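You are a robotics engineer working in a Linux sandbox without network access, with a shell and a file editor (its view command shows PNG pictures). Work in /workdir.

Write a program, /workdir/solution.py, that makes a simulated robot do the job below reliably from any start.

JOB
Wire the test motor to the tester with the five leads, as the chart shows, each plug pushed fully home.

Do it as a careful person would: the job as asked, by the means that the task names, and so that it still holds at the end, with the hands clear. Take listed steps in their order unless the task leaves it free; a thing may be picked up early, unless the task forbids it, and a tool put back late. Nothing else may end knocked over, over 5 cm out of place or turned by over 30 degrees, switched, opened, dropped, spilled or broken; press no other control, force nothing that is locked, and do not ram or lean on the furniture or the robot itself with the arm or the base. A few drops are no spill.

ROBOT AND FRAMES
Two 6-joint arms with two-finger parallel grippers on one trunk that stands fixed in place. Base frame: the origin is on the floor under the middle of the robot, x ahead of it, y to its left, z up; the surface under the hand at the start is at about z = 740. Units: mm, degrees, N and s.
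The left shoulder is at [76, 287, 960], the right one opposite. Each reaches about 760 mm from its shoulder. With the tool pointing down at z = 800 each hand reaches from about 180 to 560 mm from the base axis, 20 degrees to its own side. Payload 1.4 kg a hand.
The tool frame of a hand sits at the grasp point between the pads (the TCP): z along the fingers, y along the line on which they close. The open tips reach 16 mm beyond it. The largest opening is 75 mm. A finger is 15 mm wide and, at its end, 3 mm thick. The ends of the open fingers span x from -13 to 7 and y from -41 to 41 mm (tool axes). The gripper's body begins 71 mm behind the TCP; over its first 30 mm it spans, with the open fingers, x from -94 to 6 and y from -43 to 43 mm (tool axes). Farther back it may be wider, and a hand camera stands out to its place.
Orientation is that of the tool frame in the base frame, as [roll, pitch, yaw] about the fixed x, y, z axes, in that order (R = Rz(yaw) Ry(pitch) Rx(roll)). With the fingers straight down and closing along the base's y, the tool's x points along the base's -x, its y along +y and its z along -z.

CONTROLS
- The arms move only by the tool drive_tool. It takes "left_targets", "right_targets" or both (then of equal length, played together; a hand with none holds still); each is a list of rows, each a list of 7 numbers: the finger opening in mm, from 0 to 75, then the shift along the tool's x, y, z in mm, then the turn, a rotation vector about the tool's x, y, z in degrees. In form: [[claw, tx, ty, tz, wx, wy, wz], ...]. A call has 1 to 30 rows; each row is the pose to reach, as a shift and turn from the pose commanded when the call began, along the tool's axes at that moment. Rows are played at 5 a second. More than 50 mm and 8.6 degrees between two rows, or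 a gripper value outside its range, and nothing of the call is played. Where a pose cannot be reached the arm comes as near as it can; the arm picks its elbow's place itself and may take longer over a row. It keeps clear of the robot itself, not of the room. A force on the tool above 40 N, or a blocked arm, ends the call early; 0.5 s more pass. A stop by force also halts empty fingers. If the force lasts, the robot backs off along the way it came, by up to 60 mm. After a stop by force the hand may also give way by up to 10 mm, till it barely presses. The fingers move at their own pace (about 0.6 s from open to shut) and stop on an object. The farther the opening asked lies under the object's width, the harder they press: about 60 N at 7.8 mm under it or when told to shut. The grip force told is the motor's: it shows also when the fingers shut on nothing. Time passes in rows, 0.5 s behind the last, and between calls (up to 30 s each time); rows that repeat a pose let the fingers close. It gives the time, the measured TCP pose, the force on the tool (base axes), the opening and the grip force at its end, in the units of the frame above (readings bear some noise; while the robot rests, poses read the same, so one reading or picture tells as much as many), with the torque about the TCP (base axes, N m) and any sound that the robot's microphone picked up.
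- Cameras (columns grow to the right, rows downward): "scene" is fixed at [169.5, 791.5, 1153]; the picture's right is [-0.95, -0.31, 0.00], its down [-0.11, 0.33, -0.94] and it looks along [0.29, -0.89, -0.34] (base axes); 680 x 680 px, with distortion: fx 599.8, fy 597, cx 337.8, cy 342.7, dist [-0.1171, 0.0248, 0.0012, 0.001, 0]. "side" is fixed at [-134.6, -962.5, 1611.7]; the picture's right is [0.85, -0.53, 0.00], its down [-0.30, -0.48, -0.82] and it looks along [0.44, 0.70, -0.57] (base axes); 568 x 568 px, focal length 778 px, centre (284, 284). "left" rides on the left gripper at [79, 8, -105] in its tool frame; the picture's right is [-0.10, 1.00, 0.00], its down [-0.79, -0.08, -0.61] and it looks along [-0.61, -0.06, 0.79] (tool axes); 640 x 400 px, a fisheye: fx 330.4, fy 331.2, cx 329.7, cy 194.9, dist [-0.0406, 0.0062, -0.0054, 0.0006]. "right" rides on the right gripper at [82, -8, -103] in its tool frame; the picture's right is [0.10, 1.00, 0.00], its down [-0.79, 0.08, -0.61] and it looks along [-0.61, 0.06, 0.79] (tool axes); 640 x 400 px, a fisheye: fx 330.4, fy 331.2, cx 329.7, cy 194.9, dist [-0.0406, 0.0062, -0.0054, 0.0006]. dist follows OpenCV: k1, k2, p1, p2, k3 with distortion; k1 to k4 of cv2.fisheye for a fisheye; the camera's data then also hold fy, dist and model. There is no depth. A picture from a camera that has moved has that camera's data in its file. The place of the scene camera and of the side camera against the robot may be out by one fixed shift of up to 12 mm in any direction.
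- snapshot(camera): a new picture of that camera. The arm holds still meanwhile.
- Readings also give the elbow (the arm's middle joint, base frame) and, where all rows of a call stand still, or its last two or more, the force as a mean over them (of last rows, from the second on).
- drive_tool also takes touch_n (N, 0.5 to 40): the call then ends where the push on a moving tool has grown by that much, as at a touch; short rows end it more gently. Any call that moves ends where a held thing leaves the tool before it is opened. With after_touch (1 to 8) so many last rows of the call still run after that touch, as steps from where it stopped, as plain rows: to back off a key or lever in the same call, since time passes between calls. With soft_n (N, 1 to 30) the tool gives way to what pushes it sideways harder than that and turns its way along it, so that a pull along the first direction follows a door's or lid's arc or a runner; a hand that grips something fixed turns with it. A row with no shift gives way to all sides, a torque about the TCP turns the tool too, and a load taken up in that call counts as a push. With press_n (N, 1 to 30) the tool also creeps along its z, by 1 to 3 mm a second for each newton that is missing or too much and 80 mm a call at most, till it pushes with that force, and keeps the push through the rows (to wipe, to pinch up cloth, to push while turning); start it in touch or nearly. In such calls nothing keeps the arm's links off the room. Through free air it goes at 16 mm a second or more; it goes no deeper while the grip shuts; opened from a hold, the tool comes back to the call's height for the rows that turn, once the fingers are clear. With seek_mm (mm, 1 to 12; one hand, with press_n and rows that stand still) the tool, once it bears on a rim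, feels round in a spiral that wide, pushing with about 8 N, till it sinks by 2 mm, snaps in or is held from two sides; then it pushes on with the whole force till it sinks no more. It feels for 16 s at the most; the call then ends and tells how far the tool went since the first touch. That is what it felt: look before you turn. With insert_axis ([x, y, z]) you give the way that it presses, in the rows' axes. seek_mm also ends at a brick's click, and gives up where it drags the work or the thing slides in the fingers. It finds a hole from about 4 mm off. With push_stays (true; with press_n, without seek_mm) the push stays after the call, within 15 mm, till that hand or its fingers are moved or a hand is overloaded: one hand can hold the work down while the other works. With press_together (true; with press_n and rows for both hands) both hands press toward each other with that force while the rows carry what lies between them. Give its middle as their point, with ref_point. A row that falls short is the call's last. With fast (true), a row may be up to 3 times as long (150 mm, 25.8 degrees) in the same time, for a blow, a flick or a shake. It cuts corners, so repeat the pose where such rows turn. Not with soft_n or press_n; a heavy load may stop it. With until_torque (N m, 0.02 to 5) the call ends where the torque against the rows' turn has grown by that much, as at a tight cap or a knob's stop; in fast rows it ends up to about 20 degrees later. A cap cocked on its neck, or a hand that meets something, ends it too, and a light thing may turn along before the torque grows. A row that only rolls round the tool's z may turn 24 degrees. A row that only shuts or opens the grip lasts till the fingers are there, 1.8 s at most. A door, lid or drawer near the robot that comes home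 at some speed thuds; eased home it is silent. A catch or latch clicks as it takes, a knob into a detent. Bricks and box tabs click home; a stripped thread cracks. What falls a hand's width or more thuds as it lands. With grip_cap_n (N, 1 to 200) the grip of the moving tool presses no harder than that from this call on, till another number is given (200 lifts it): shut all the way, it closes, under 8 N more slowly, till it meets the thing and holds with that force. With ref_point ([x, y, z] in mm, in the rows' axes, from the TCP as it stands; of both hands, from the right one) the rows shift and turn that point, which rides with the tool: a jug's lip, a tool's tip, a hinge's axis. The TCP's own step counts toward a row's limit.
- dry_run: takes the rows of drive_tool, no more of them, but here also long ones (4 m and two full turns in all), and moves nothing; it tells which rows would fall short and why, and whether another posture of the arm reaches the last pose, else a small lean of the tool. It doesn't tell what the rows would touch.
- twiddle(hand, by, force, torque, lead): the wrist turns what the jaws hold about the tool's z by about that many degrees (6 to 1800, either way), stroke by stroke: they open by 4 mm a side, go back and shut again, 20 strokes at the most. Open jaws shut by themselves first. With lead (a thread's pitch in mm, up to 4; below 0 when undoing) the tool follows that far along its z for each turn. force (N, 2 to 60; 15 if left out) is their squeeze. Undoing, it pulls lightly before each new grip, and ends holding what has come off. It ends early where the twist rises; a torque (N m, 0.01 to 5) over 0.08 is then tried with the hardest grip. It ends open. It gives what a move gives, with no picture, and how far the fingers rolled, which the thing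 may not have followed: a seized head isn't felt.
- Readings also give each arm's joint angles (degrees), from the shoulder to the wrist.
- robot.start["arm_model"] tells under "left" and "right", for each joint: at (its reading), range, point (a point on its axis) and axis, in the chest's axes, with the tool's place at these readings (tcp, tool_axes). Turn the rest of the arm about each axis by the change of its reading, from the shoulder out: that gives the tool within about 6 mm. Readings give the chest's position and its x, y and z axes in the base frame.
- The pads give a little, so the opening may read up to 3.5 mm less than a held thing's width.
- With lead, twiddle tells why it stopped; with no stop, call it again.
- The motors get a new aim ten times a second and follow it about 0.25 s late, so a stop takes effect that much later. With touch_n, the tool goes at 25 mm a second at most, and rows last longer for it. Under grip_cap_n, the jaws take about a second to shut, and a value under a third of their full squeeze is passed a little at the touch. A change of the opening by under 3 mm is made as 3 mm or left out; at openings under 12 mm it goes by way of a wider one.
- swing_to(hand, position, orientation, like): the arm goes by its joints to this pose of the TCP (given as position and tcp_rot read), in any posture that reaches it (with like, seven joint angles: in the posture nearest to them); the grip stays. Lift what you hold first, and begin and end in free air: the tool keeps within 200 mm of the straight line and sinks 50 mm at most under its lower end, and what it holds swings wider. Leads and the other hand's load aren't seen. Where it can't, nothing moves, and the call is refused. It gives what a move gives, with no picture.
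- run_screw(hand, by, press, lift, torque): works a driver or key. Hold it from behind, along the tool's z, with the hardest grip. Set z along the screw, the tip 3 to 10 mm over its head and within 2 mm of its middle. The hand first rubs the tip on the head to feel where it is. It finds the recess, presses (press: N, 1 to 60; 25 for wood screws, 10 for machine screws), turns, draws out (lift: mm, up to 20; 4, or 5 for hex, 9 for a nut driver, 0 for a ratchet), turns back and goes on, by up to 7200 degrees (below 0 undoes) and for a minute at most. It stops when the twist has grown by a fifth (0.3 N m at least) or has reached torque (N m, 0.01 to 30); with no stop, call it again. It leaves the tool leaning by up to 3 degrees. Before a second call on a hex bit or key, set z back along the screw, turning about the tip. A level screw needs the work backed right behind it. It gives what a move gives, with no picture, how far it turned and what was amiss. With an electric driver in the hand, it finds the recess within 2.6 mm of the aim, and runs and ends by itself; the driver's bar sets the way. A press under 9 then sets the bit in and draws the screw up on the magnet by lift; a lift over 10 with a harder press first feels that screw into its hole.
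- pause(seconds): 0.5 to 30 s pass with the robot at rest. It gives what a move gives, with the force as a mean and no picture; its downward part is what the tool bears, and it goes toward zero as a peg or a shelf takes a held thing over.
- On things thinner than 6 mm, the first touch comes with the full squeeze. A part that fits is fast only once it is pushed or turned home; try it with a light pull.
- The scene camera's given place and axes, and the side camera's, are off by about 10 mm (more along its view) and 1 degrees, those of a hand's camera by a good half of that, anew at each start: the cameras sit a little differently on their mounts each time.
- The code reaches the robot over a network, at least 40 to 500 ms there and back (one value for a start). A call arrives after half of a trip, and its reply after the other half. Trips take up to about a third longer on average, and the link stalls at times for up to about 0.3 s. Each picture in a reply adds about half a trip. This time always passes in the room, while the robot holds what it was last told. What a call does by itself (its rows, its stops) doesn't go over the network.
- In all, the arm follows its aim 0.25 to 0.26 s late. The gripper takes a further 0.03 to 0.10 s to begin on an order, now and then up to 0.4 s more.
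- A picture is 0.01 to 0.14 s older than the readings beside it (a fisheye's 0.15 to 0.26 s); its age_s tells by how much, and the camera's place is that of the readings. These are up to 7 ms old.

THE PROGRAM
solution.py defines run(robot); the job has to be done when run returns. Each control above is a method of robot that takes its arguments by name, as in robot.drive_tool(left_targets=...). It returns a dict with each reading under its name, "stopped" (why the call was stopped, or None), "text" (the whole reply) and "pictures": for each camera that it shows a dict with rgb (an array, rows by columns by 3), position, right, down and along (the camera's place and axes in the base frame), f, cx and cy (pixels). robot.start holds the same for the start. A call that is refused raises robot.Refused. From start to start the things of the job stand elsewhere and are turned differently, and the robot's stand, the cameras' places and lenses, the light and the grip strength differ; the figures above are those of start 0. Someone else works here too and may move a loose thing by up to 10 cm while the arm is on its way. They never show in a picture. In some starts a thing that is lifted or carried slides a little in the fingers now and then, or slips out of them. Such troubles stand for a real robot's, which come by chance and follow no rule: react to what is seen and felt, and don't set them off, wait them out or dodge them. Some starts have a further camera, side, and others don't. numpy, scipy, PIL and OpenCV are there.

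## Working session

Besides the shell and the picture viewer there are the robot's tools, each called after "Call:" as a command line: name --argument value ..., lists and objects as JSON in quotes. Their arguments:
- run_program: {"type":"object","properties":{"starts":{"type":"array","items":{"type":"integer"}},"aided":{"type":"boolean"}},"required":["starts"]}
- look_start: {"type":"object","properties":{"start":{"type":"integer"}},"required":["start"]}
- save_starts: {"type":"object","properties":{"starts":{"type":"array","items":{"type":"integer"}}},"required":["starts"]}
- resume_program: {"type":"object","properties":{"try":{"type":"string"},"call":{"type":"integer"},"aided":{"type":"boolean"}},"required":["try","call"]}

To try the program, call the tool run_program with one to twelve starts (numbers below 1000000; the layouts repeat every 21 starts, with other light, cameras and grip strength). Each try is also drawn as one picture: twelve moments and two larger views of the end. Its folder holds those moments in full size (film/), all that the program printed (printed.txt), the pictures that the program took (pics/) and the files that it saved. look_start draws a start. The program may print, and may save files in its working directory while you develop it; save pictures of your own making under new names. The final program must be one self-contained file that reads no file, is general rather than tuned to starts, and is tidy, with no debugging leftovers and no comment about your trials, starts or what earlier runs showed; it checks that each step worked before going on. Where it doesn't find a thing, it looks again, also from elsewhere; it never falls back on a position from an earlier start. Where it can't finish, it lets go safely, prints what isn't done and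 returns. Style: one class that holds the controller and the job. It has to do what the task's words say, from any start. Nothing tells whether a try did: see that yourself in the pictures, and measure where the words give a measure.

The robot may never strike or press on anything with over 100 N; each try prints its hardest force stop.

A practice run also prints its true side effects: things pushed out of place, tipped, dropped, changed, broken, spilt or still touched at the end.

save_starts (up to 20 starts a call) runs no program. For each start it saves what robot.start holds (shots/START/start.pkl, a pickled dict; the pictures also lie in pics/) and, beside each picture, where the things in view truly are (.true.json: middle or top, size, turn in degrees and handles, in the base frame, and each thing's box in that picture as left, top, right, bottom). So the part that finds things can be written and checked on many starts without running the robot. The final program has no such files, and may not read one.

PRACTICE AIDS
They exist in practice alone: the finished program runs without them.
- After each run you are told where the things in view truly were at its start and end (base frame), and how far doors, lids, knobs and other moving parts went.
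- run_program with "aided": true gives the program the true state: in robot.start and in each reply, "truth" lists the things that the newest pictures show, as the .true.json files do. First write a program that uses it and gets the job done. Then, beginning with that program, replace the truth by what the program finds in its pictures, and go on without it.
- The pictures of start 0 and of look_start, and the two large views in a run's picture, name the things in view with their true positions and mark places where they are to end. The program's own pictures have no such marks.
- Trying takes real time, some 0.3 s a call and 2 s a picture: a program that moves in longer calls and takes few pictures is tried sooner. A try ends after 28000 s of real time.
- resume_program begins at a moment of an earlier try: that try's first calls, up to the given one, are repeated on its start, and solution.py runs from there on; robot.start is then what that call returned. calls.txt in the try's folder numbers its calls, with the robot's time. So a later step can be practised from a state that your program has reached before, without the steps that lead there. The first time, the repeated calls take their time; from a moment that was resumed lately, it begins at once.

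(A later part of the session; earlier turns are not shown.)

```bash
cd /workdir && wc -l dev/*.py && cat dev/core.py
```

```text
   37 dev/ba0.py
   57 dev/base.py
  512 dev/core.py
   29 dev/dbg.py
   29 dev/exp.py
   23 dev/fing.py
   48 dev/lib.py
   11 dev/mont.py
   33 dev/off.py
   18 dev/show.py
  797 total
"""Wire the test motor to the tester with five banana leads, guided by the hand cameras."""
from types import SimpleNamespace

import cv2
import numpy as np
from scipy.optimize import least_squares
from scipy.spatial.transform import Rotation


class Wiring:
    HANDS = ("left", "right")
    JOINTS = [0, 1, 3, 4, 5, 6]
    UP = np.array([0.0, 0.0, 1.0])
    TABLE = 740.0
    SOCKET_Z = TABLE + 45.0
    PITCH, RING, HOLE = 45.0, 7.0, 2.1
    RADIUS, HALF, PIN = 6.5, 15.0, 16.0
    LYING_Z = TABLE + RADIUS
    FINGERTIP = np.array([6.5, 0.0, 16.0])
    TILT = 38.0
    BENCH_RGB = np.array([112.0, 132.5, 105.0])
    # Per colour: hue range, least saturation, and the RGB mix that brings out its outline.
    COLOURS = {"brown": (13, 31, 0.38, (1, -1, 0)), "red": (-12, 11, 0.48, (1, -1, 0)),
               "yellow": (35, 70, 0.40, (0.5, 0.5, -1)), "green": (104, 138, 0.34, (-0.5, 1, -0.5)),
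               "blue": (200, 240, 0.38, (-0.5, -0.5, 1))}

    def __init__(self, robot):
        self.robot = robot
        self.state = robot.start
        self.model = robot.start["arm_model"]
        self.aim = {h: self.reading(h) for h in self.HANDS}
        self.opening = {h: 75.0 for h in self.HANDS}
        self.offsets = {h: np.zeros(6) for h in self.HANDS}
        self.mount, self.gain, self.panels, self.sightings, self.filled = {}, {}, {}, [], {}
        for h in self.HANDS:
            picture = robot.start["pictures"][h]
            R, p = self.reading(h)
            axes = Rotation.from_matrix(np.array([picture[k] for k in ("right", "down", "along")]).T)
            self.mount[h] = R.T @ axes.as_matrix(), R.T @ (picture["position"] - p)
            self.gain[h] = np.ones(3)

    # ------------------------------------------------------------------ geometry

    @staticmethod
    def turn(degrees):
        return cv2.Rodrigues(np.radians(np.asarray(degrees, float)))[0]

    @staticmethod
    def turned(R):
        return Rotation.from_matrix(R).as_rotvec(degrees=True)

    @staticmethod
    def unit(v):
        return v / np.linalg.norm(v, axis=-1, keepdims=True)

    def frame(self, yaw, pitch=0.0, roll=0.0):
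        """Axes whose x points along a heading, raised by pitch."""
        return self.turn([0, 0, yaw]) @ self.turn([0, -pitch, 0]) @ self.turn([roll, 0, 0])

    def tool(self, yaw, tilt, roll=0.0):
        """Fingers down, then leant towards the heading by tilt and rolled about the heading."""
        return self.frame(yaw, 0, roll) @ self.turn([0, -tilt, 0]) @ np.diag([-1.0, 1.0, -1.0])

    def shifted(self, pose, twist):
        return self.turn(twist[3:]) @ pose[0], pose[1] + twist[:3]

    def twist(self, start, end):
        return np.r_[end[1] - start[1], self.turned(end[0] @ start[0].T)]

    # ------------------------------------------------------------------ arm model

    def joints(self, hand):
        return np.array(self.state[hand + "_joint angles"])[self.JOINTS]

    def chain(self, hand, q):
        """Tool pose and Jacobian (per degree) at the joint angles q."""
        model = self.model[hand]
        R, t, points, axes = np.eye(3), np.array(self.state["chest position"]), [], []
        for angle, j in zip(q, self.JOINTS):
            point, axis = np.array(model["point"][j]), self.unit(np.array(model["axis"][j]))
            points.append(R @ point + t)
            axes.append(R @ axis)
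            step = self.turn(axis * (angle - model["at"][j]))
            R, t = R @ step, t + R @ (point - step @ point)
        tcp = R @ model["tcp"] + t
        jacobian = np.c_[np.radians(np.cross(axes, tcp - points)), axes].T
        return (R @ np.array(model["tool_axes"]).T, tcp), jacobian

    def solve(self, hand, pose):
        """Joint angles for a pose, and the degrees left to the nearest joint limit."""
        low, high = np.array(self.model[hand]["range"])[self.JOINTS].T
        side = 1 if hand == "left" else -1
        bearing = np.degrees(np.arctan2(300 - side * pose[1][1], pose[1][0] - 60))
        q = np.array([bearing, 35.0, 105.0, 35.0, 90.0, 0.0])
        weight = np.array([1, 1, 1, 3, 3, 3.0])
        for _ in range(30):
            reached, jacobian = self.chain(hand, q)
            error, jacobian = self.twist(reached, pose) * weight, jacobian * weight[:, None]
            if np.linalg.norm(error) < 0.3:
                return q, min(np.min(q - low), np.min(high - q), q[2] - 18)
            step = np.linalg.solve(jacobian.T @ jacobian + 0.02 * np.eye(6), jacobian.T @ error)
            q += step * min(1, 30 / np.abs(step).max())
        return q, -90.0

    def reading(self, hand):
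        R = Rotation.from_euler("xyz", self.state[hand + "_tcp_rot"], degrees=True).as_matrix()
        return R, np.array(self.state[hand + "_position"], float)

    def pose(self, hand):
        """Where the tool is, with the joints' calibrated offsets added to the reading."""
        return self.shifted(self.reading(hand), self.chain(hand, self.joints(hand))[1] @ self.offsets[hand])

    # ------------------------------------------------------------------ pictures

    def look(self, hand):
        return self.view(hand, self.robot.snapshot(camera=hand)["pictures"][hand])

    def view(self, hand, picture):
        rgb = cv2.GaussianBlur(picture["rgb"].astype(np.float32), (0, 0), 0.7) * self.gain[hand]
        view = SimpleNamespace(hand=hand, rgb=rgb.astype(np.float32), tool=self.pose(hand),
                               reading=self.reading(hand), jacobian=self.chain(hand, self.joints(hand))[1],
                               gap=self.state[hand + "_finger_gap"], dist=picture["dist"],
                               focal=np.array([picture["f"], picture["fy"]]),
                               centre=np.array([picture["cx"], picture["cy"]]))
        view.grey = np.log(view.rgb.mean(axis=2) + 12)
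        return view

    def camera(self, view):
        (R, p), (Rc, pc) = view.tool, self.mount[view.hand]
        return R @ Rc, p + R @ pc

    @staticmethod
    def bend(view, angle):
        return 1 + sum(k * angle ** (2 * n + 2) for n, k in enumerate(view.dist))

    def project(self, view, points):
        R, p = self.camera(view)
        local = (points - p) @ R
        off = np.hypot(local[..., :1], local[..., 1:2]) + 1e-9
        angle = np.minimum(np.arctan2(off, local[..., 2:]), 1.5)
        return view.centre + view.focal * local[..., :2] / off * angle * self.bend(view, angle)

    def rays(self, view, pixels):
        flat = (pixels - view.centre) / view.focal
        off = angle = np.linalg.norm(flat, axis=-1, keepdims=True) + 1e-9
        for _ in range(6):
            angle = off / self.bend(view, angle)
        return np.concatenate([flat / off * np.sin(angle), np.cos(angle)], axis=-1) @ self.camera(view)[0].T

    def on_level(self, view, pixels, z):
        origin, rays = self.camera(view)[1], self.rays(view, pixels)
        return origin + rays * (z - origin[2]) / np.minimum(rays[..., 2:], -0.02)

    @staticmethod
    def sample(image, pixels, outside=0.0):
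        grid = pixels.reshape(-1, pixels.shape[-2], 2).astype(np.float32)
        values = cv2.remap(image, grid, None, cv2.INTER_LINEAR, borderValue=[outside] * 4)
        return values.reshape(pixels.shape[:-1] + image.shape[2:])

    def balance(self, view):
        """Set the camera's colour gains so that the bench top shows its known colour."""
        hue, saturation, value = cv2.split(cv2.cvtColor(view.rgb, cv2.COLOR_RGB2HSV))
        bench = (hue > 70) & (hue < 170) & (saturation > 0.12) & (value > 60) & (value < 220)
        seen = np.median(view.rgb[bench], axis=0)
        change = self.BENCH_RGB / seen * seen.sum() / self.BENCH_RGB.sum()
        self.gain[view.hand] = self.gain[view.hand] * change
        view.rgb = (view.rgb * change).astype(np.float32)

    def mask(self, view, colour):
        low, high, least, _ = self.COLOURS[colour]
        hue, saturation, value = cv2.split(cv2.cvtColor(view.rgb, cv2.COLOR_RGB2HSV))
        found = ((hue - low) % 360 < high - low) & (saturation > least) & (value * saturation > 17)
        return found.astype(np.float32)

    def edges(self, image, pixels, normals, reach):
        """Along each normal: where the image falls most steeply, and by how much per pixel."""
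        steps = np.arange(-reach - 1.5, reach + 1.6, 0.5)
        profile = self.sample(image, pixels[:, None] + normals[:, None] * steps[:, None], np.nan)
        fall = np.nan_to_num(profile[:, :-2] - profile[:, 2:])
        steps = steps[1:-1]
        liking = np.exp(-0.5 * (steps / (reach + 0.5)) ** 2)
        peak = 2 + np.argmax((fall * liking)[:, 2:-2], axis=1)
        window = peak[:, None] + np.arange(-2, 3)
        near = np.take_along_axis(fall, window, axis=1)
        weight = np.maximum(near - 0.6 * near[:, 2:3], 0) + 1e-9
        return (weight * steps[window]).sum(axis=1) / weight.sum(axis=1), near[:, 2]

    def fit(self, view, outline, sigma, reaches):
        """Adjust a model until its outline lies on the picture's edges.

        outline(x) gives a function from parameters to 3D points, and per point: a point just
        outside the outline, a step along it, the image to search and the least fall that counts.
        Returns the parameters and which points found their edge."""
        x = np.zeros(len(sigma))
        for reach in reaches:
            place, beyond, along, image, least = outline(x)
            points = place(x)
            pixels = self.project(view, points)
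            normals = self.unit(self.project(view, points + along) - pixels)[:, ::-1] * [1, -1]
            normals *= np.sign(np.sum((self.project(view, beyond) - pixels) * normals, axis=1))[:, None]
            shift, fall = self.edges(image, pixels, normals, reach)
            seen = fall > (least(pixels + normals * shift[:, None], normals) if callable(least) else least)
            slopes = np.array([np.sum((self.project(view, place(x + 0.01 * s * e)) - pixels) * normals, axis=1)
                               for s, e in zip(sigma, np.eye(len(x)))]).T * 100
            step = np.zeros(len(x))
            for _ in range(6):
                miss = shift - slopes @ step
                weight = seen / (1 + (miss / (0.3 * reach)) ** 2)
                step = np.linalg.solve((slopes.T * weight) @ slopes + np.eye(len(x)),
                                       (slopes.T * weight) @ shift - x / sigma)
            x = x + step * sigma
        return x, seen & (np.abs(miss) < 1.0)

    # ------------------------------------------------------------------ fingers

    def calibrate_mount(self, view):
        """Correct the camera's place on the hand from the outline of the open fingers."""
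        R, p = view.tool
        lines = [((6.5, 3, 14), (6.5, 8, -13), (0, 1, 0)), ((6.5, 8, -13), (6.5, 17, -35), (0, 1, 0)),
                 ((-6.3, 0, 14), (-35, 0, -19), (0, -1, 0)), ((6.5, 0.5, 16), (6.5, 2.5, 16), (0, 0, 1))]
        points, beyond, along = [], [], []
        for side in (1, -1):
            for (a, b, out), count in zip(lines, (14, 10, 18, 5)):
                line = np.linspace(a, b, count) + [0, view.gap / 2, 0]
                points.append(line * [1, side, 1])
                beyond.append((line + out) * [1, side, 1])
                along.append(np.tile(np.subtract(b, a) * [1, side, 1] * 0.02, (count, 1)))
        points, beyond, along = (np.vstack(v) @ R.T for v in (points, beyond, along))
        Rc = self.camera(view)[0]
        span = np.arange(-16, 16.1, 1.0)
        shifts = np.stack(np.meshgrid(span, span, span[::4]), axis=-1).reshape(-1, 1, 3) @ Rc.T
        outward = beyond - points
        contrast = [self.sample(view.grey, self.project(view, p + shifts + points + outward * s)) for s in (1, -1)]
        start = p + shifts[np.argmax(np.clip(contrast[0] - contrast[1], -0.2, 0.5).sum(axis=1)), 0]
        x, found = self.fit(view, lambda x: (lambda y: start + y + points, start + x + beyond, along, -view.grey, 0.05),
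                            np.full(3, 5.0), (4, 3, 2, 2))
        if found.mean() > 0.55:
            self.mount[view.hand] = self.mount[view.hand][0], self.mount[view.hand][1] - R.T @ (start + x - p)
        return found.mean()

    # ------------------------------------------------------------------ plugs

    def silhouette(self, eye, back, front, radius):
        """Outline of a cylinder along x as seen from eye: points, points beyond them, steps along it."""
        facing = np.arctan2(eye[2], eye[1])
        limb = np.arccos(radius / max(np.hypot(eye[1], eye[2]), radius + 0.1))
        rows = []
        for angle in (facing - limb, facing + limb):
            radial = np.array([0, np.cos(angle), np.sin(angle)])
            rows += [([s, 0, 0] + radius * radial, radial, [0.3, 0, 0]) for s in np.linspace(back + 1, front - 1, 14)]
        for end, sign in ((back, -1), (front, 1)):
            cap_seen = sign * (eye[0] - end) > 0
            first, last = (facing + limb, facing - limb + 2 * np.pi) if cap_seen else (facing - limb, facing + limb)
            for angle in np.linspace(first, last, 18)[1:-1]:
                radial = np.array([0, np.cos(angle), np.sin(angle)])
                rows.append(([end, 0, 0] + (radius - 0.3) * radial, radial + [sign, 0, 0],
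                             [0, -0.3 * radial[2], 0.3 * radial[1]]))
        points, outward, along = (np.array(v, float) for v in zip(*rows))
        return points, points + 0.3 * outward, along

    def fit_plug(self, view, colour, plug, sigma, reaches=(5, 4, 3, 2, 2)):
        """Refine a plug's pose (x towards the pin, origin amid the body); sigma is for xyz, pitch and yaw."""
        mask = self.mask(view, colour)
        image = view.rgb @ np.array(self.COLOURS[colour][3], np.float32)

        def posed(x):
            return plug[0] @ self.frame(x[4], x[3]), plug[1] + plug[0] @ x[:3]

        def least(pixels, normals):
            inside = self.sample(mask, pixels - 2.5 * normals) > 0.4
            outside = self.sample(mask, pixels + 3.5 * normals) < 0.6
            return np.where(inside & outside, 1.5, np.inf)

        def outline(x):
            R, p = posed(x)
            points, beyond, along = self.silhouette(R.T @ (self.camera(view)[1] - p), -self.HALF, self.HALF, self.RADIUS)
            return lambda y: points @ posed(y)[0].T + posed(y)[1], beyond @ R.T + p, along @ R.T, image, least

        x, found = self.fit(view, outline, np.array(sigma, float), reaches)
        return posed(x), found

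    def likeness(self, view, mask, R, p):
        """How well plugs at the poses R[i], p[i] match a colour mask; 1 is perfect."""
        eye = self.unit(self.camera(view)[1] - p)
        axis = R[..., 0]
        across = self.unit(np.cross(eye, axis))
        stretch = np.abs(np.sum(eye * axis, axis=-1, keepdims=True))
        stretch = np.minimum(stretch / np.sqrt(1.0001 - stretch ** 2), 5) * self.RADIUS

        def share(spots, push=0):
            points = np.stack([p + axis * (s + push * stretch) + across * w for s, w in spots], axis=-2)
            return self.sample(mask, self.project(view, points)).mean(axis=-1)

        body = share([(s, w) for s in (-13, -7, 0, 7, 13) for w in (-4, 0, 4)])
        flanks = share([(s, w) for s in (-12, -4, 4, 12) for w in (-10, 10)])
        ahead = share([(s, w) for s in (19, 23, 28) for w in (-3, 0, 3)], 1)
        tail = share([(-18, 0), (-21, 0), (-24, 0)], -0.7)
        shoulders = share([(s, w) for s in (-20, -24) for w in (-6.5, 6.5)], -0.7)
        return 0.75 * body + 0.25 * tail - 0.7 * flanks - 0.5 * ahead - 0.25 * shoulders

    def lying_plugs(self, view, colour):
        """Plugs of a colour that lie on the bench, best first, as (likeness, pose)."""
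        mask = self.mask(view, colour)
        solid = cv2.morphologyEx(mask.astype(np.uint8), cv2.MORPH_CLOSE, np.ones((2, 2), np.uint8))
        depth = cv2.distanceTransform(solid, cv2.DIST_L2, 5)
        rows, columns = np.nonzero(depth > 2.1)
        if not len(rows):
            return []
        spots = self.on_level(view, np.c_[columns, rows], self.LYING_Z)
        distance = np.linalg.norm(spots - self.camera(view)[1], axis=1)
        thick = depth[rows, columns] * distance / view.focal[0]
        keep = (thick > 3.6) & (thick < 11) & (distance < 700)
        spots, thick = spots[keep], thick[keep]
        headings = np.array([self.frame(yaw) for yaw in range(0, 360, 10)])
        grid = np.array([[a, b, 0] for a in (-12, -8, -4, 0, 4, 8, 12) for b in (-2, 0, 2)], float)
        plugs = []
        while len(spots) and len(plugs) < 10:
            spot = spots[np.argmax(thick)]
            spot = spots[np.linalg.norm(spots - spot, axis=1) < 22].mean(axis=0)
            R = np.repeat(headings, len(grid), axis=0)
            p = spot + np.einsum("hij,gj->hgi", headings, grid).reshape(-1, 3)
            score = self.likeness(view, mask, R, p)
            best = np.argmax(score)
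            plugs.append((score[best], (R[best], p[best])))
            keep = np.linalg.norm(spots - spot, axis=1) > 26
            keep[np.argmax(thick)] = False
            spots, thick = spots[keep], thick[keep]
        return sorted((plug for plug in plugs if plug[0] > 0.45), key=lambda plug: -plug[0])

    # ------------------------------------------------------------------ motion

    def drive(self, paths, **options):
        """Play lists of commanded poses, one list per hand; returns why it stopped early, if it did."""
        count = max(len(path) for path in paths.values())
        for first in range(0, count, 30):
            rows = {}
            for hand, path in paths.items():
                part = (path + path[-1:] * count)[first:min(first + 30, count)]
                R0, p0 = self.aim[hand]
                rows[hand + "_targets"] = [[float(self.opening[hand]), *(R0.T @ (p - p0)).tolist(),
                                            *self.turned(R0.T @ R).tolist()] for R, p in part]
                self.aim[hand] = part[-1]
            self.state = self.robot.drive_tool(**rows, **options)
            if self.state["stopped"]:
                for hand in paths:
                    self.aim[hand] = self.reading(hand)
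                return self.state["stopped"]
        return None

    def line(self, start, end, step=40.0):
        twist = self.twist(start, end)
        count = int(max(np.linalg.norm(twist[:3]) / step, np.linalg.norm(twist[3:]) / 7.0)) + 1
        return [self.shifted(start, twist * k / count) for k in range(1, count + 1)]

    def route(self, hand, poses, step=40.0):
        """Commanded poses that take the tool through the given true poses."""
        path = [self.aim[hand]]
        for pose in poses:
            error = self.chain(hand, self.solve(hand, pose)[0])[1] @ self.offsets[hand]
            path += self.line(path[-1], self.shifted(pose, -error), step)
        return path[1:]

    def move(self, hand, *poses, step=40.0, **options):
        return self.drive({hand: self.route(hand, poses, step)}, **options)

    def push(self, hand, twist, step=40.0, **options):
        """Shift the commanded pose."""
        twist = np.r_[twist, np.zeros(6 - len(twist))]
        return self.drive({hand: self.line(self.aim[hand], self.shifted(self.aim[hand], twist), step)}, **options)

    def grip(self, hand, opening):
        self.opening[hand] = opening
        self.drive({hand: [self.aim[hand]] * 2})
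        return self.state[hand + "_finger_gap"]

    # ------------------------------------------------------------------ sockets

    def socket(self, panel, index):
        R, p = self.panels[panel]
        return p + R[:, 1] * self.PITCH * (2 - index)

    def ring_template(self, panel, per_mm):
        half = int(round(10 * per_mm))
        radius = np.hypot(*np.mgrid[-half:half + 1, -half:half + 1]) / per_mm
        levels = (0.2, 1.0, 0.0) if panel == "tester" else (0.0, 0.55, 1.0)
        return np.interp(radius, (self.HOLE - 0.7, self.HOLE + 0.7, self.RING - 0.7, self.RING + 0.7),
                         (levels[0], levels[1], levels[1], levels[2])).astype(np.float32)

    def face(self, pose, width, height, per_mm):
        """Grid of points on an upright face, as someone in front of it sees them."""
        down, right = np.mgrid[-height * per_mm:height * per_mm + 1, -width * per_mm:width * per_mm + 1] / per_mm
        return pose[1] - right[..., None] * pose[0][:, 1] - down[..., None] * pose[0][:, 2]

    def find_panel(self, view, panel):
        """Search a picture for the panel's row of five rings; its rough pose, or None."""
        eye = self.camera(view)[1]
        grid = self.face((np.eye(3), eye + [330, 0, -160]), 420, 130, 1)
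        flat = self.sample(view.grey, self.project(view, grid))
        score = np.max([cv2.matchTemplate(cv2.copyMakeBorder(flat, *[len(t) // 2] * 4, cv2.BORDER_REPLICATE), t,
                                          cv2.TM_CCOEFF_NORMED)
                        for t in (self.ring_template(panel, scale) for scale in (0.75, 0.9, 1.1, 1.35))], axis=0)
        contrast = cv2.dilate(flat, np.ones((17, 17))) - cv2.erode(flat, np.ones((17, 17)))
        peaks = np.argwhere((score == cv2.dilate(score, np.ones((15, 15)))) & (score > 0.5) & (contrast > 0.25))
        peaks = peaks[np.argsort(-score[tuple(peaks.T)])[:60]]
        best = 0.0, None
        for a in peaks:
            for b in peaks:
                rise, length = b - a
                if 110 < length < 290 and abs(rise) < 0.15 * length:
                    gaps = np.linalg.norm((np.linspace(a, b, 5)[:, None] - peaks) * [2, 1], axis=2)
                    total = score[tuple(peaks[gaps.argmin(axis=1)].T)].sum()
                    if gaps.min(axis=1).max() < 0.035 * length and total > best[0]:
                        middle = grid[tuple(peaks[gaps[2].argmin()])]
                        best = total, eye + (middle - eye) * 4 * self.PITCH / np.hypot(rise, length)
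        return None if best[0] < 3.2 else (np.eye(3), best[1])

    def clear_view(self, view, plug=None):
        """Where a picture shows the panels: no finger, lead or held plug in front."""
        R, p = view.tool
        hidden = np.zeros(view.grey.shape, np.uint8)
        tip = [(6.5, 0, 16), (6.5, 3, 16), (-4.5, 0, 16), (-4.5, 3, 16), (6.5, 8, -13), (6.5, 0, -13), (-30, 0, -13)]
        root = [(6.5, 8, -13), (6.5, 0, -13), (-30, 0, -13), (-66, 0, -46), (6.5, 0, -60), (6.5, 28, -60)]
        solids = [p + ((np.array(part) + [0, view.gap / 2, 0]) * [1, side, 1]) @ R.T
                  for part in (tip, root) for side in (1, -1)]
        if plug:
            circle = np.array([[0, np.cos(a), np.sin(a)] for a in np.radians(range(0, 360, 20))])
            for back, front, radius in ((-self.HALF, self.HALF, self.RADIUS), (0, self.HALF + self.PIN, 2)):
                solids.append(plug[1] + np.vstack([circle * radius + [s, 0, 0] for s in (back, front)]) @ plug[0].T)
        for solid in solids:
            cv2.fillConvexPoly(hidden, cv2.convexHull(self.project(view, solid).round().astype(np.int32)), 1)
        hidden[np.ptp(view.rgb, axis=2) > 0.4 * view.rgb.max(axis=2) + 8] = 1
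        return 1 - cv2.dilate(hidden, np.ones((3, 3))).astype(np.float32)

    def find_rings(self, view, panel, reach, plug=None, slack=2.5):
        """Pixels and match of a panel's free rings, searched within reach of where they are expected."""
        clear, template, per_mm = self.clear_view(view, plug), self.ring_template(panel, 2), 2
        scores, grids = {}, {}
        for index in range(5):
            if (panel, index) not in self.filled:
                grid = self.face((self.panels[panel][0], self.socket(panel, index)), reach + 10, reach + 10, per_mm)
                pixels = self.project(view, grid)
                flat, weight = self.sample(view.grey, pixels), self.sample(clear, pixels)
                flat -= flat.mean()

                def summed(image, kernel):
                    return cv2.matchTemplate(image, kernel, cv2.TM_CCORR).astype(float)

                ones = np.ones_like(template)
                count = summed(weight, ones) + 1e-3
                mean_i, mean_t = summed(weight * flat, ones) / count, summed(weight, template) / count
                var_i = np.maximum(summed(weight * flat ** 2, ones) / count - mean_i ** 2, 0) + 0.05 ** 2
                var_t = np.maximum(summed(weight, template ** 2) / count - mean_t ** 2, 0) + 0.05 ** 2
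                match = (summed(weight * flat, template) / count - mean_i * mean_t) / np.sqrt(var_i * var_t)
                scores[index] = (match * np.minimum(count / (0.15 * template.size), 1)).astype(np.float32)
                grids[index] = pixels[20:-20, 20:-20].astype(np.float32)
        size = 2 * int(slack * per_mm) + 1
        together = sum(np.maximum(cv2.dilate(s, np.ones((size, size))) - 0.4, 0) ** 2 for s in scores.values())
        middle = np.array(np.unravel_index(np.argmax(cv2.GaussianBlur(together, (0, 0), 2)), together.shape))
        near = np.abs(np.moveaxis(np.indices(together.shape), 0, 2) - middle).max(axis=2) <= size // 2 + 1
        near[[0, -1]] = near[:, [0, -1]] = False
        rings = {}
        for index, score in scores.items():
            r, c = np.unravel_index(np.argmax(np.where(near, score, -1)), score.shape)
            if score[r, c] > 0.68 and score[r, c] >= score[r - 1:r + 2, c - 1:c + 2].max():
                fine = [0.5 * (a - b) / (a + b - 2 * score[r, c] - 1e-9) for a, b in (score[r, [c - 1, c + 1]], score[[r - 1, r + 1], c])]
                rings[index] = self.sample(grids[index], np.array([[[c + fine[0], r + fine[1]]]]))[0, 0], score[r, c]
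        return rings

    def calibrate_arms(self):
        """Find the joints' offsets and the panels' places that explain all sightings of the rings."""
        names = list(self.panels)

        def apply(x):
            self.offsets = dict(zip(self.HANDS, x[:12].reshape(2, 6)))
            for name, (px, py, yaw) in zip(names, x[12:12 + 3 * len(names)].reshape(-1, 3)):
                self.panels[name] = self.frame(yaw), np.array([px, py, self.SOCKET_Z])
            return x[12 + 3 * len(names):].reshape(-1, 6)

        def misses(x):
            play = apply(x)
            result = [x[:12] / 1.6, x[14:12 + 3 * len(names):3] / 8, play.ravel() / 0.2]
            for (view, seen), loose in zip(self.sightings, play):
                view.tool = self.shifted(view.reading, view.jacobian @ (self.offsets[view.hand] + loose))
                points = np.array([self.socket(*key) for key in seen])
                miss = (self.project(view, points) - list(seen.values())).ravel() / 0.4
                result.append(miss / (1 + (miss / 3) ** 2) ** 0.25)
            return np.concatenate(result)

        start = np.r_[self.offsets["left"], self.offsets["right"],
                      np.ravel([(*self.panels[n][1][:2], self.heading(self.panels[n])) for n in names]),
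                      np.zeros(6 * len(self.sightings))]
        solution = least_squares(misses, start, max_nfev=25)
        misses(solution.x)
        return solution

    @staticmethod
    def heading(pose):
        return np.degrees(np.arctan2(pose[0][1, 0], pose[0][0, 0]))

    def sight(self, view, reach):
        """Note the rings that a picture shows, for the calibration."""
        seen = {}
        for panel in self.panels:
            rings = self.find_rings(view, panel, reach, slack=reach / 4 + 1)
            if len(rings) >= 3:
                seen.update({(panel, index): pixel for index, (pixel, _) in rings.items()})
        if seen:
            self.sightings.append((view, seen))
        return seen

    def move_both(self, left, right):
        self.drive({"left": self.route("left", [left]), "right": self.route("right", [right])})
```

```bash
cd /workdir && cat dev/dbg.py dev/exp.py dev/off.py dev/show.py dev/lib.py dev/mont.py; ls runs; nproc; free -g
```

```text
import pickle, time
np.set_printoptions(precision=1, suppress=True, linewidth=170)
class Spy:
    def __init__(s, robot):
        s.r = robot; s.start = robot.start; s.Refused = robot.Refused; s.n = 0; s.log = []; s.truth = robot.start.get('truth'); s.w = None
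    def __getattr__(s, name):
        def call(**k):
            r = getattr(s.r, name)(**k); s.n += 1
            if 'truth' in r and r['truth']: s.truth = r['truth']
            s.log.append((s.n, name, k, {a: b for a, b in r.items() if a != 'pictures'}))
            return r
        return call
    def plug(s, colour, near):
        T = s.truth['things'] if isinstance(s.truth, dict) else s.truth
        ts = [t for t in T if t['name'] == colour + ' plug']
        if not ts: return None
        t = min(ts, key=lambda t: np.linalg.norm(np.array(t['centre']) - near))
        lead = [l for l in T if l['name'] == colour + ' lead']
        e = min(lead[0]['corners'], key=lambda k: np.linalg.norm(np.array(k) - t['centre'])) if lead else None
        return t['centre'], 'tilt', t['tilt'], 'tail', e
    def save(s):
        pickle.dump(s.log, open('log.pkl', 'wb'))
def st(w, h, tag=''):
    r = w.state; R, p = w.reading(h)
    print(' #%d %s %s t=%.0f read' % (w.robot.n, tag, h, r['time_s']), p, 'aim-read', w.aim[h][1] - p, 'F', r[h + '_wrist_force'], 'gap', r[h + '_finger_gap'], r[h + '_grip_force'], r['stopped'])
def ang(R):
    a = R[:, 0]; return np.degrees([np.arctan2(a[1], a[0]), np.arcsin(a[2])])
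def run(robot):
    robot=Spy(robot); w=Wiring(robot); A=np.array
    for h in w.HANDS:
        v=w.view(h,robot.start['pictures'][h]); w.balance(v); print(w.calibrate_mount(v), w.mount[h][1])
    w.opening=dict(left=0,right=0)
    w.move_both((w.tool(0,45),A([300,130,925.])),(w.tool(0,45),A([300,-190,925.])))
    vs={h:w.look(h) for h in w.HANDS}
    for h,pn in zip(w.HANDS,('tester','motor')):
        w.panels[pn]=w.find_panel(vs[h],pn); print(pn,w.panels[pn][1])
    def cal(vs,reach):
        for v in vs: print('  ',v.hand,[k[0][0]+str(k[1]) for k in w.sight(v,reach)])
        t=time.process_time(); s=w.calibrate_arms(); print('cost %.1f cpu %.1f'%(s.cost,time.process_time()-t),w.offsets,[(p[1],round(w.heading(p),1)) for p in w.panels.values()])
    keep=dict(w.panels)
    for h,pn in zip(w.HANDS,('tester','motor')):
        w.panels={pn:keep[pn]}; w.sight(vs[h],10)
    w.panels=keep; cal([],0)
    T,M=w.panels['tester'][1],w.panels['motor'][1]
    for a,b,tilt,yaw in ((T+[-110,0,60],M+[-110,0,60],38,0),(T+[-150,-40,170],M+[-150,20,170],15,0),(T+[-130,190,90],M+[-130,-190,90],38,-35)):
        w.move_both((w.tool(yaw,tilt),a),(w.tool(-yaw,tilt),b))
        cal([w.look(h) for h in w.HANDS],16)
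    C=(T+M)/2
    w.move_both((w.tool(0,4),A([T[0]-235,C[1]+270,1040])),(w.tool(0,4),A([T[0]-235,C[1]-270,1040])))
    vs=[w.look(h) for h in w.HANDS]; cal(vs,16)
    for v in vs:
        for c in w.COLOURS:
            for s,p in w.lying_plugs(v,c):
                q,f=w.fit_plug(v,c,p,(5,3,.5,.5,10),(3,2,2)); tr=robot.plug(c,q[1])
                print(v.hand,c,'%.2f %.2f'%(s,f.mean()),q[1],round(w.heading(q)),'err',q[1]+2*q[0][:,0]-tr[0] if tr else None)
    robot.save()
import sys,importlib; sys.path.insert(0,'/workdir/dev')
from lib import *
from mont import mont
from types import SimpleNamespace
np.set_printoptions(precision=2,suppress=True,linewidth=170)
def mk(start,mod='core'):
    W=importlib.import_module(mod).Wiring
    return W(SimpleNamespace(start=start))
def spy(w):
    """record the outline of the last fit"""
    f=w.fit; w.drawn=[]
    def g(view,outline,sigma,reaches,*a,**k):
        x,found=f(view,outline,sigma,reaches,*a,**k)[:2]
        w.drawn.append((w.project(view,outline(x)[0](x)),found)); return x,found
    w.fit=g
def draw(view,items,z=4,box=None,size=(110,110)):
    if box is None:
        c=np.vstack([i[0] for i in items]); c=(c.min(0)+c.max(0))/2
    else: c=np.array(box,float)
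    im=crop((255*(np.clip(view.rgb,0,255)/255)**.8).astype(np.uint8)[:,:,::-1].copy(),c[0],c[1],size[0],size[1],z)
    for px,fd in items:
        for q,f in zip(px,fd):
            u=(q-c+np.array(size)/2)*z
            cv2.circle(im,(int(u[0]*16),int(u[1]*16)),20,(255,255,255) if f else (255,0,255),-1,cv2.LINE_AA,4)
    return im[::-1,::-1].copy()
def replay(run,mod='core'):
    """yields (w, call number, picture file, view) for each snapshot of a run"""
    import os
    d=sorted(glob.glob('/workdir/runs/%s*'%run))[-1]; s=int(d.split('start')[-1].split('_')[0])
    log=pickle.load(open(d+'/log.pkl','rb'))
    start=load(s); w=mk(start,mod)
    fs=sorted([f[:-4] for f in glob.glob(d+'/pics/*.png') if int(os.path.basename(f).split('_')[0])>0],key=lambda f:int(os.path.basename(f).split('_')[0]))
    return w,start,log,fs
import sys,glob,os; sys.path.insert(0,'/workdir/dev')
from mont import mont
import cv2
# show.py RUN cols scale [call numbers...]
run=sorted(glob.glob('/workdir/runs/%s*'%sys.argv[1]))[-1] if sys.argv[1]!='last' else sorted(glob.glob('/workdir/runs/*'))[-1]
fs=sorted(glob.glob(run+'/pics/*.png'),key=lambda f:int(os.path.basename(f).split('_')[0]))
sel=sys.argv[4:]
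num=lambda f:int(os.path.basename(f).split('_')[0])
if sel:
    keep=set()
    for s in sel:
        if '-' in s: a,b=s.split('-'); keep|=set(range(int(a),int(b)+1))
        else: keep.add(int(s))
    fs=[f for f in fs if num(f) in keep]
else: fs=[f for f in fs if num(f)>0]
ims=[cv2.imread(f) for f in fs]
ims=[i[::-1,::-1].copy() if i.shape[0]==400 else cv2.resize(i,(400,400),interpolation=cv2.INTER_AREA) for i in ims]
mont(ims,'/workdir/view/a.png',int(sys.argv[2]),float(sys.argv[3]),[os.path.basename(f)[:-4] for f in fs]); print(run,len(fs))
import numpy as np, cv2, pickle, json, glob
from scipy.spatial.transform import Rotation as Rot
def rpy(a): return Rot.from_euler('xyz',a,degrees=True).as_matrix()
def rv(v): return Rot.from_rotvec(v,degrees=True).as_matrix()
def load(i): return pickle.load(open(f'/workdir/shots/{i}/start.pkl','rb'))
def camR(p):
    R=np.array([p['right'],p['down'],p['along']],float).T
    u,_,vt=np.linalg.svd(R); return u@vt
def Kof(p): return np.array([[p['f'],0,p['cx']],[0,p.get('fy',p['f']),p['cy']],[0,0,1.]])
def proj(p,X,R=None,t=None):
    R=camR(p) if R is None else R; t=np.array(p['position']) if t is None else t
    Y=(np.atleast_2d(X)-t)@R
    if p.get('model')=='fisheye':
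        r=np.hypot(Y[:,0],Y[:,1])+1e-12; th=np.arctan2(r,Y[:,2]); k=p['dist']
        d=th*(1+k[0]*th**2+k[1]*th**4+k[2]*th**6+k[3]*th**8)
        return np.c_[p['cx']+p['f']*d*Y[:,0]/r,p['cy']+p['fy']*d*Y[:,1]/r]
    return cv2.projectPoints(Y,np.zeros(3),np.zeros(3),Kof(p),np.array(p.get('dist',[0]*5),float))[0][:,0]
def rays(p,uv):
    uv=np.atleast_2d(np.array(uv,float))
    if p.get('model')=='fisheye':
        x=(uv[:,0]-p['cx'])/p['f']; y=(uv[:,1]-p['cy'])/p['fy']; d=np.hypot(x,y)+1e-12; th=d.copy(); k=p['dist']
        for _ in range(10): th=d/(1+k[0]*th**2+k[1]*th**4+k[2]*th**6+k[3]*th**8)
        return np.c_[np.sin(th)*x/d,np.sin(th)*y/d,np.cos(th)]
    q=cv2.undistortPoints(uv[:,None],Kof(p),np.array(p.get('dist',[0]*5),float))[:,0]
    q=np.c_[q,np.ones(len(q))]; return q/np.linalg.norm(q,axis=1)[:,None]
def fk(m,q):
    R=np.eye(3); t=np.zeros(3); pts=[]
    for a,at,pt,ax in zip(q,m['at'],m['point'],m['axis']):
        pt=np.array(pt); pts.append(R@pt+t+[0,0,960])
        if not any(ax): continue
        Rj=rv(np.array(ax)/np.linalg.norm(ax)*(a-at)); t=t+R@(pt-Rj@pt); R=R@Rj
    return R@np.array(m['tool_axes']).T, R@np.array(m['tcp'])+t+[0,0,960], pts
def ik(m,R,p,q0=None):
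    from scipy.optimize import least_squares
    idx=[0,1,3,4,5,6]; rg=np.array(m['range'])[idx]
    q0=np.array(m['at'] if q0 is None else q0,float)
    def f(x):
        q=np.zeros(7); q[idx]=x; Rq,pq,_=fk(m,q)
        return np.r_[pq-p,200*Rot.from_matrix(Rq@R.T).as_rotvec()]
    r=least_squares(f,np.clip(q0[idx],rg[:,0]+.1,rg[:,1]-.1),bounds=(rg[:,0],rg[:,1]))
    q=np.zeros(7); q[idx]=r.x; return q,np.linalg.norm(r.fun)
def toolR(yaw,tilt,roll=0):
    return rv([0,0,yaw])@rv([roll,0,0])@rv([0,-tilt,0])@np.diag([-1.,1,-1])
def pic(path):
    p=json.load(open(path+'.json')); p['rgb']=cv2.imread(path+'.png')[:,:,::-1].copy(); return p
def crop(img,x,y,w,h,z):
    M=np.array([[z,0,-(x-w/2)*z],[0,z,-(y-h/2)*z]],float)
    return cv2.warpAffine(img,M,(int(w*z),int(h*z)),flags=cv2.INTER_CUBIC)
import sys, cv2, numpy as np
def mont(files, out, cols, scale=1.0, labels=None):
    ims=[cv2.imread(f) if isinstance(f,str) else f for f in files]
    ims=[cv2.resize(i,None,fx=scale,fy=scale,interpolation=cv2.INTER_AREA if scale<1 else cv2.INTER_CUBIC) for i in ims]
    h=max(i.shape[0] for i in ims); w=max(i.shape[1] for i in ims)
    rows=(len(ims)+cols-1)//cols
    M=np.zeros((rows*h,cols*w,3),np.uint8)
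    for k,i in enumerate(ims):
        r,c=divmod(k,cols); M[r*h:r*h+i.shape[0],c*w:c*w+i.shape[1]]=i
        if labels: cv2.putText(M,str(labels[k]),(c*w+3,r*h+16),0,0.55,(0,255,255),2)
    cv2.imwrite(out,M)
003_start0
004_start0
005_start0
006_start0
007_start0
007_start13
007_start2
2
               total        used        free      shared  buff/cache   available
Mem:               3           0           3           0           0           3
Swap:              0           0           0
```

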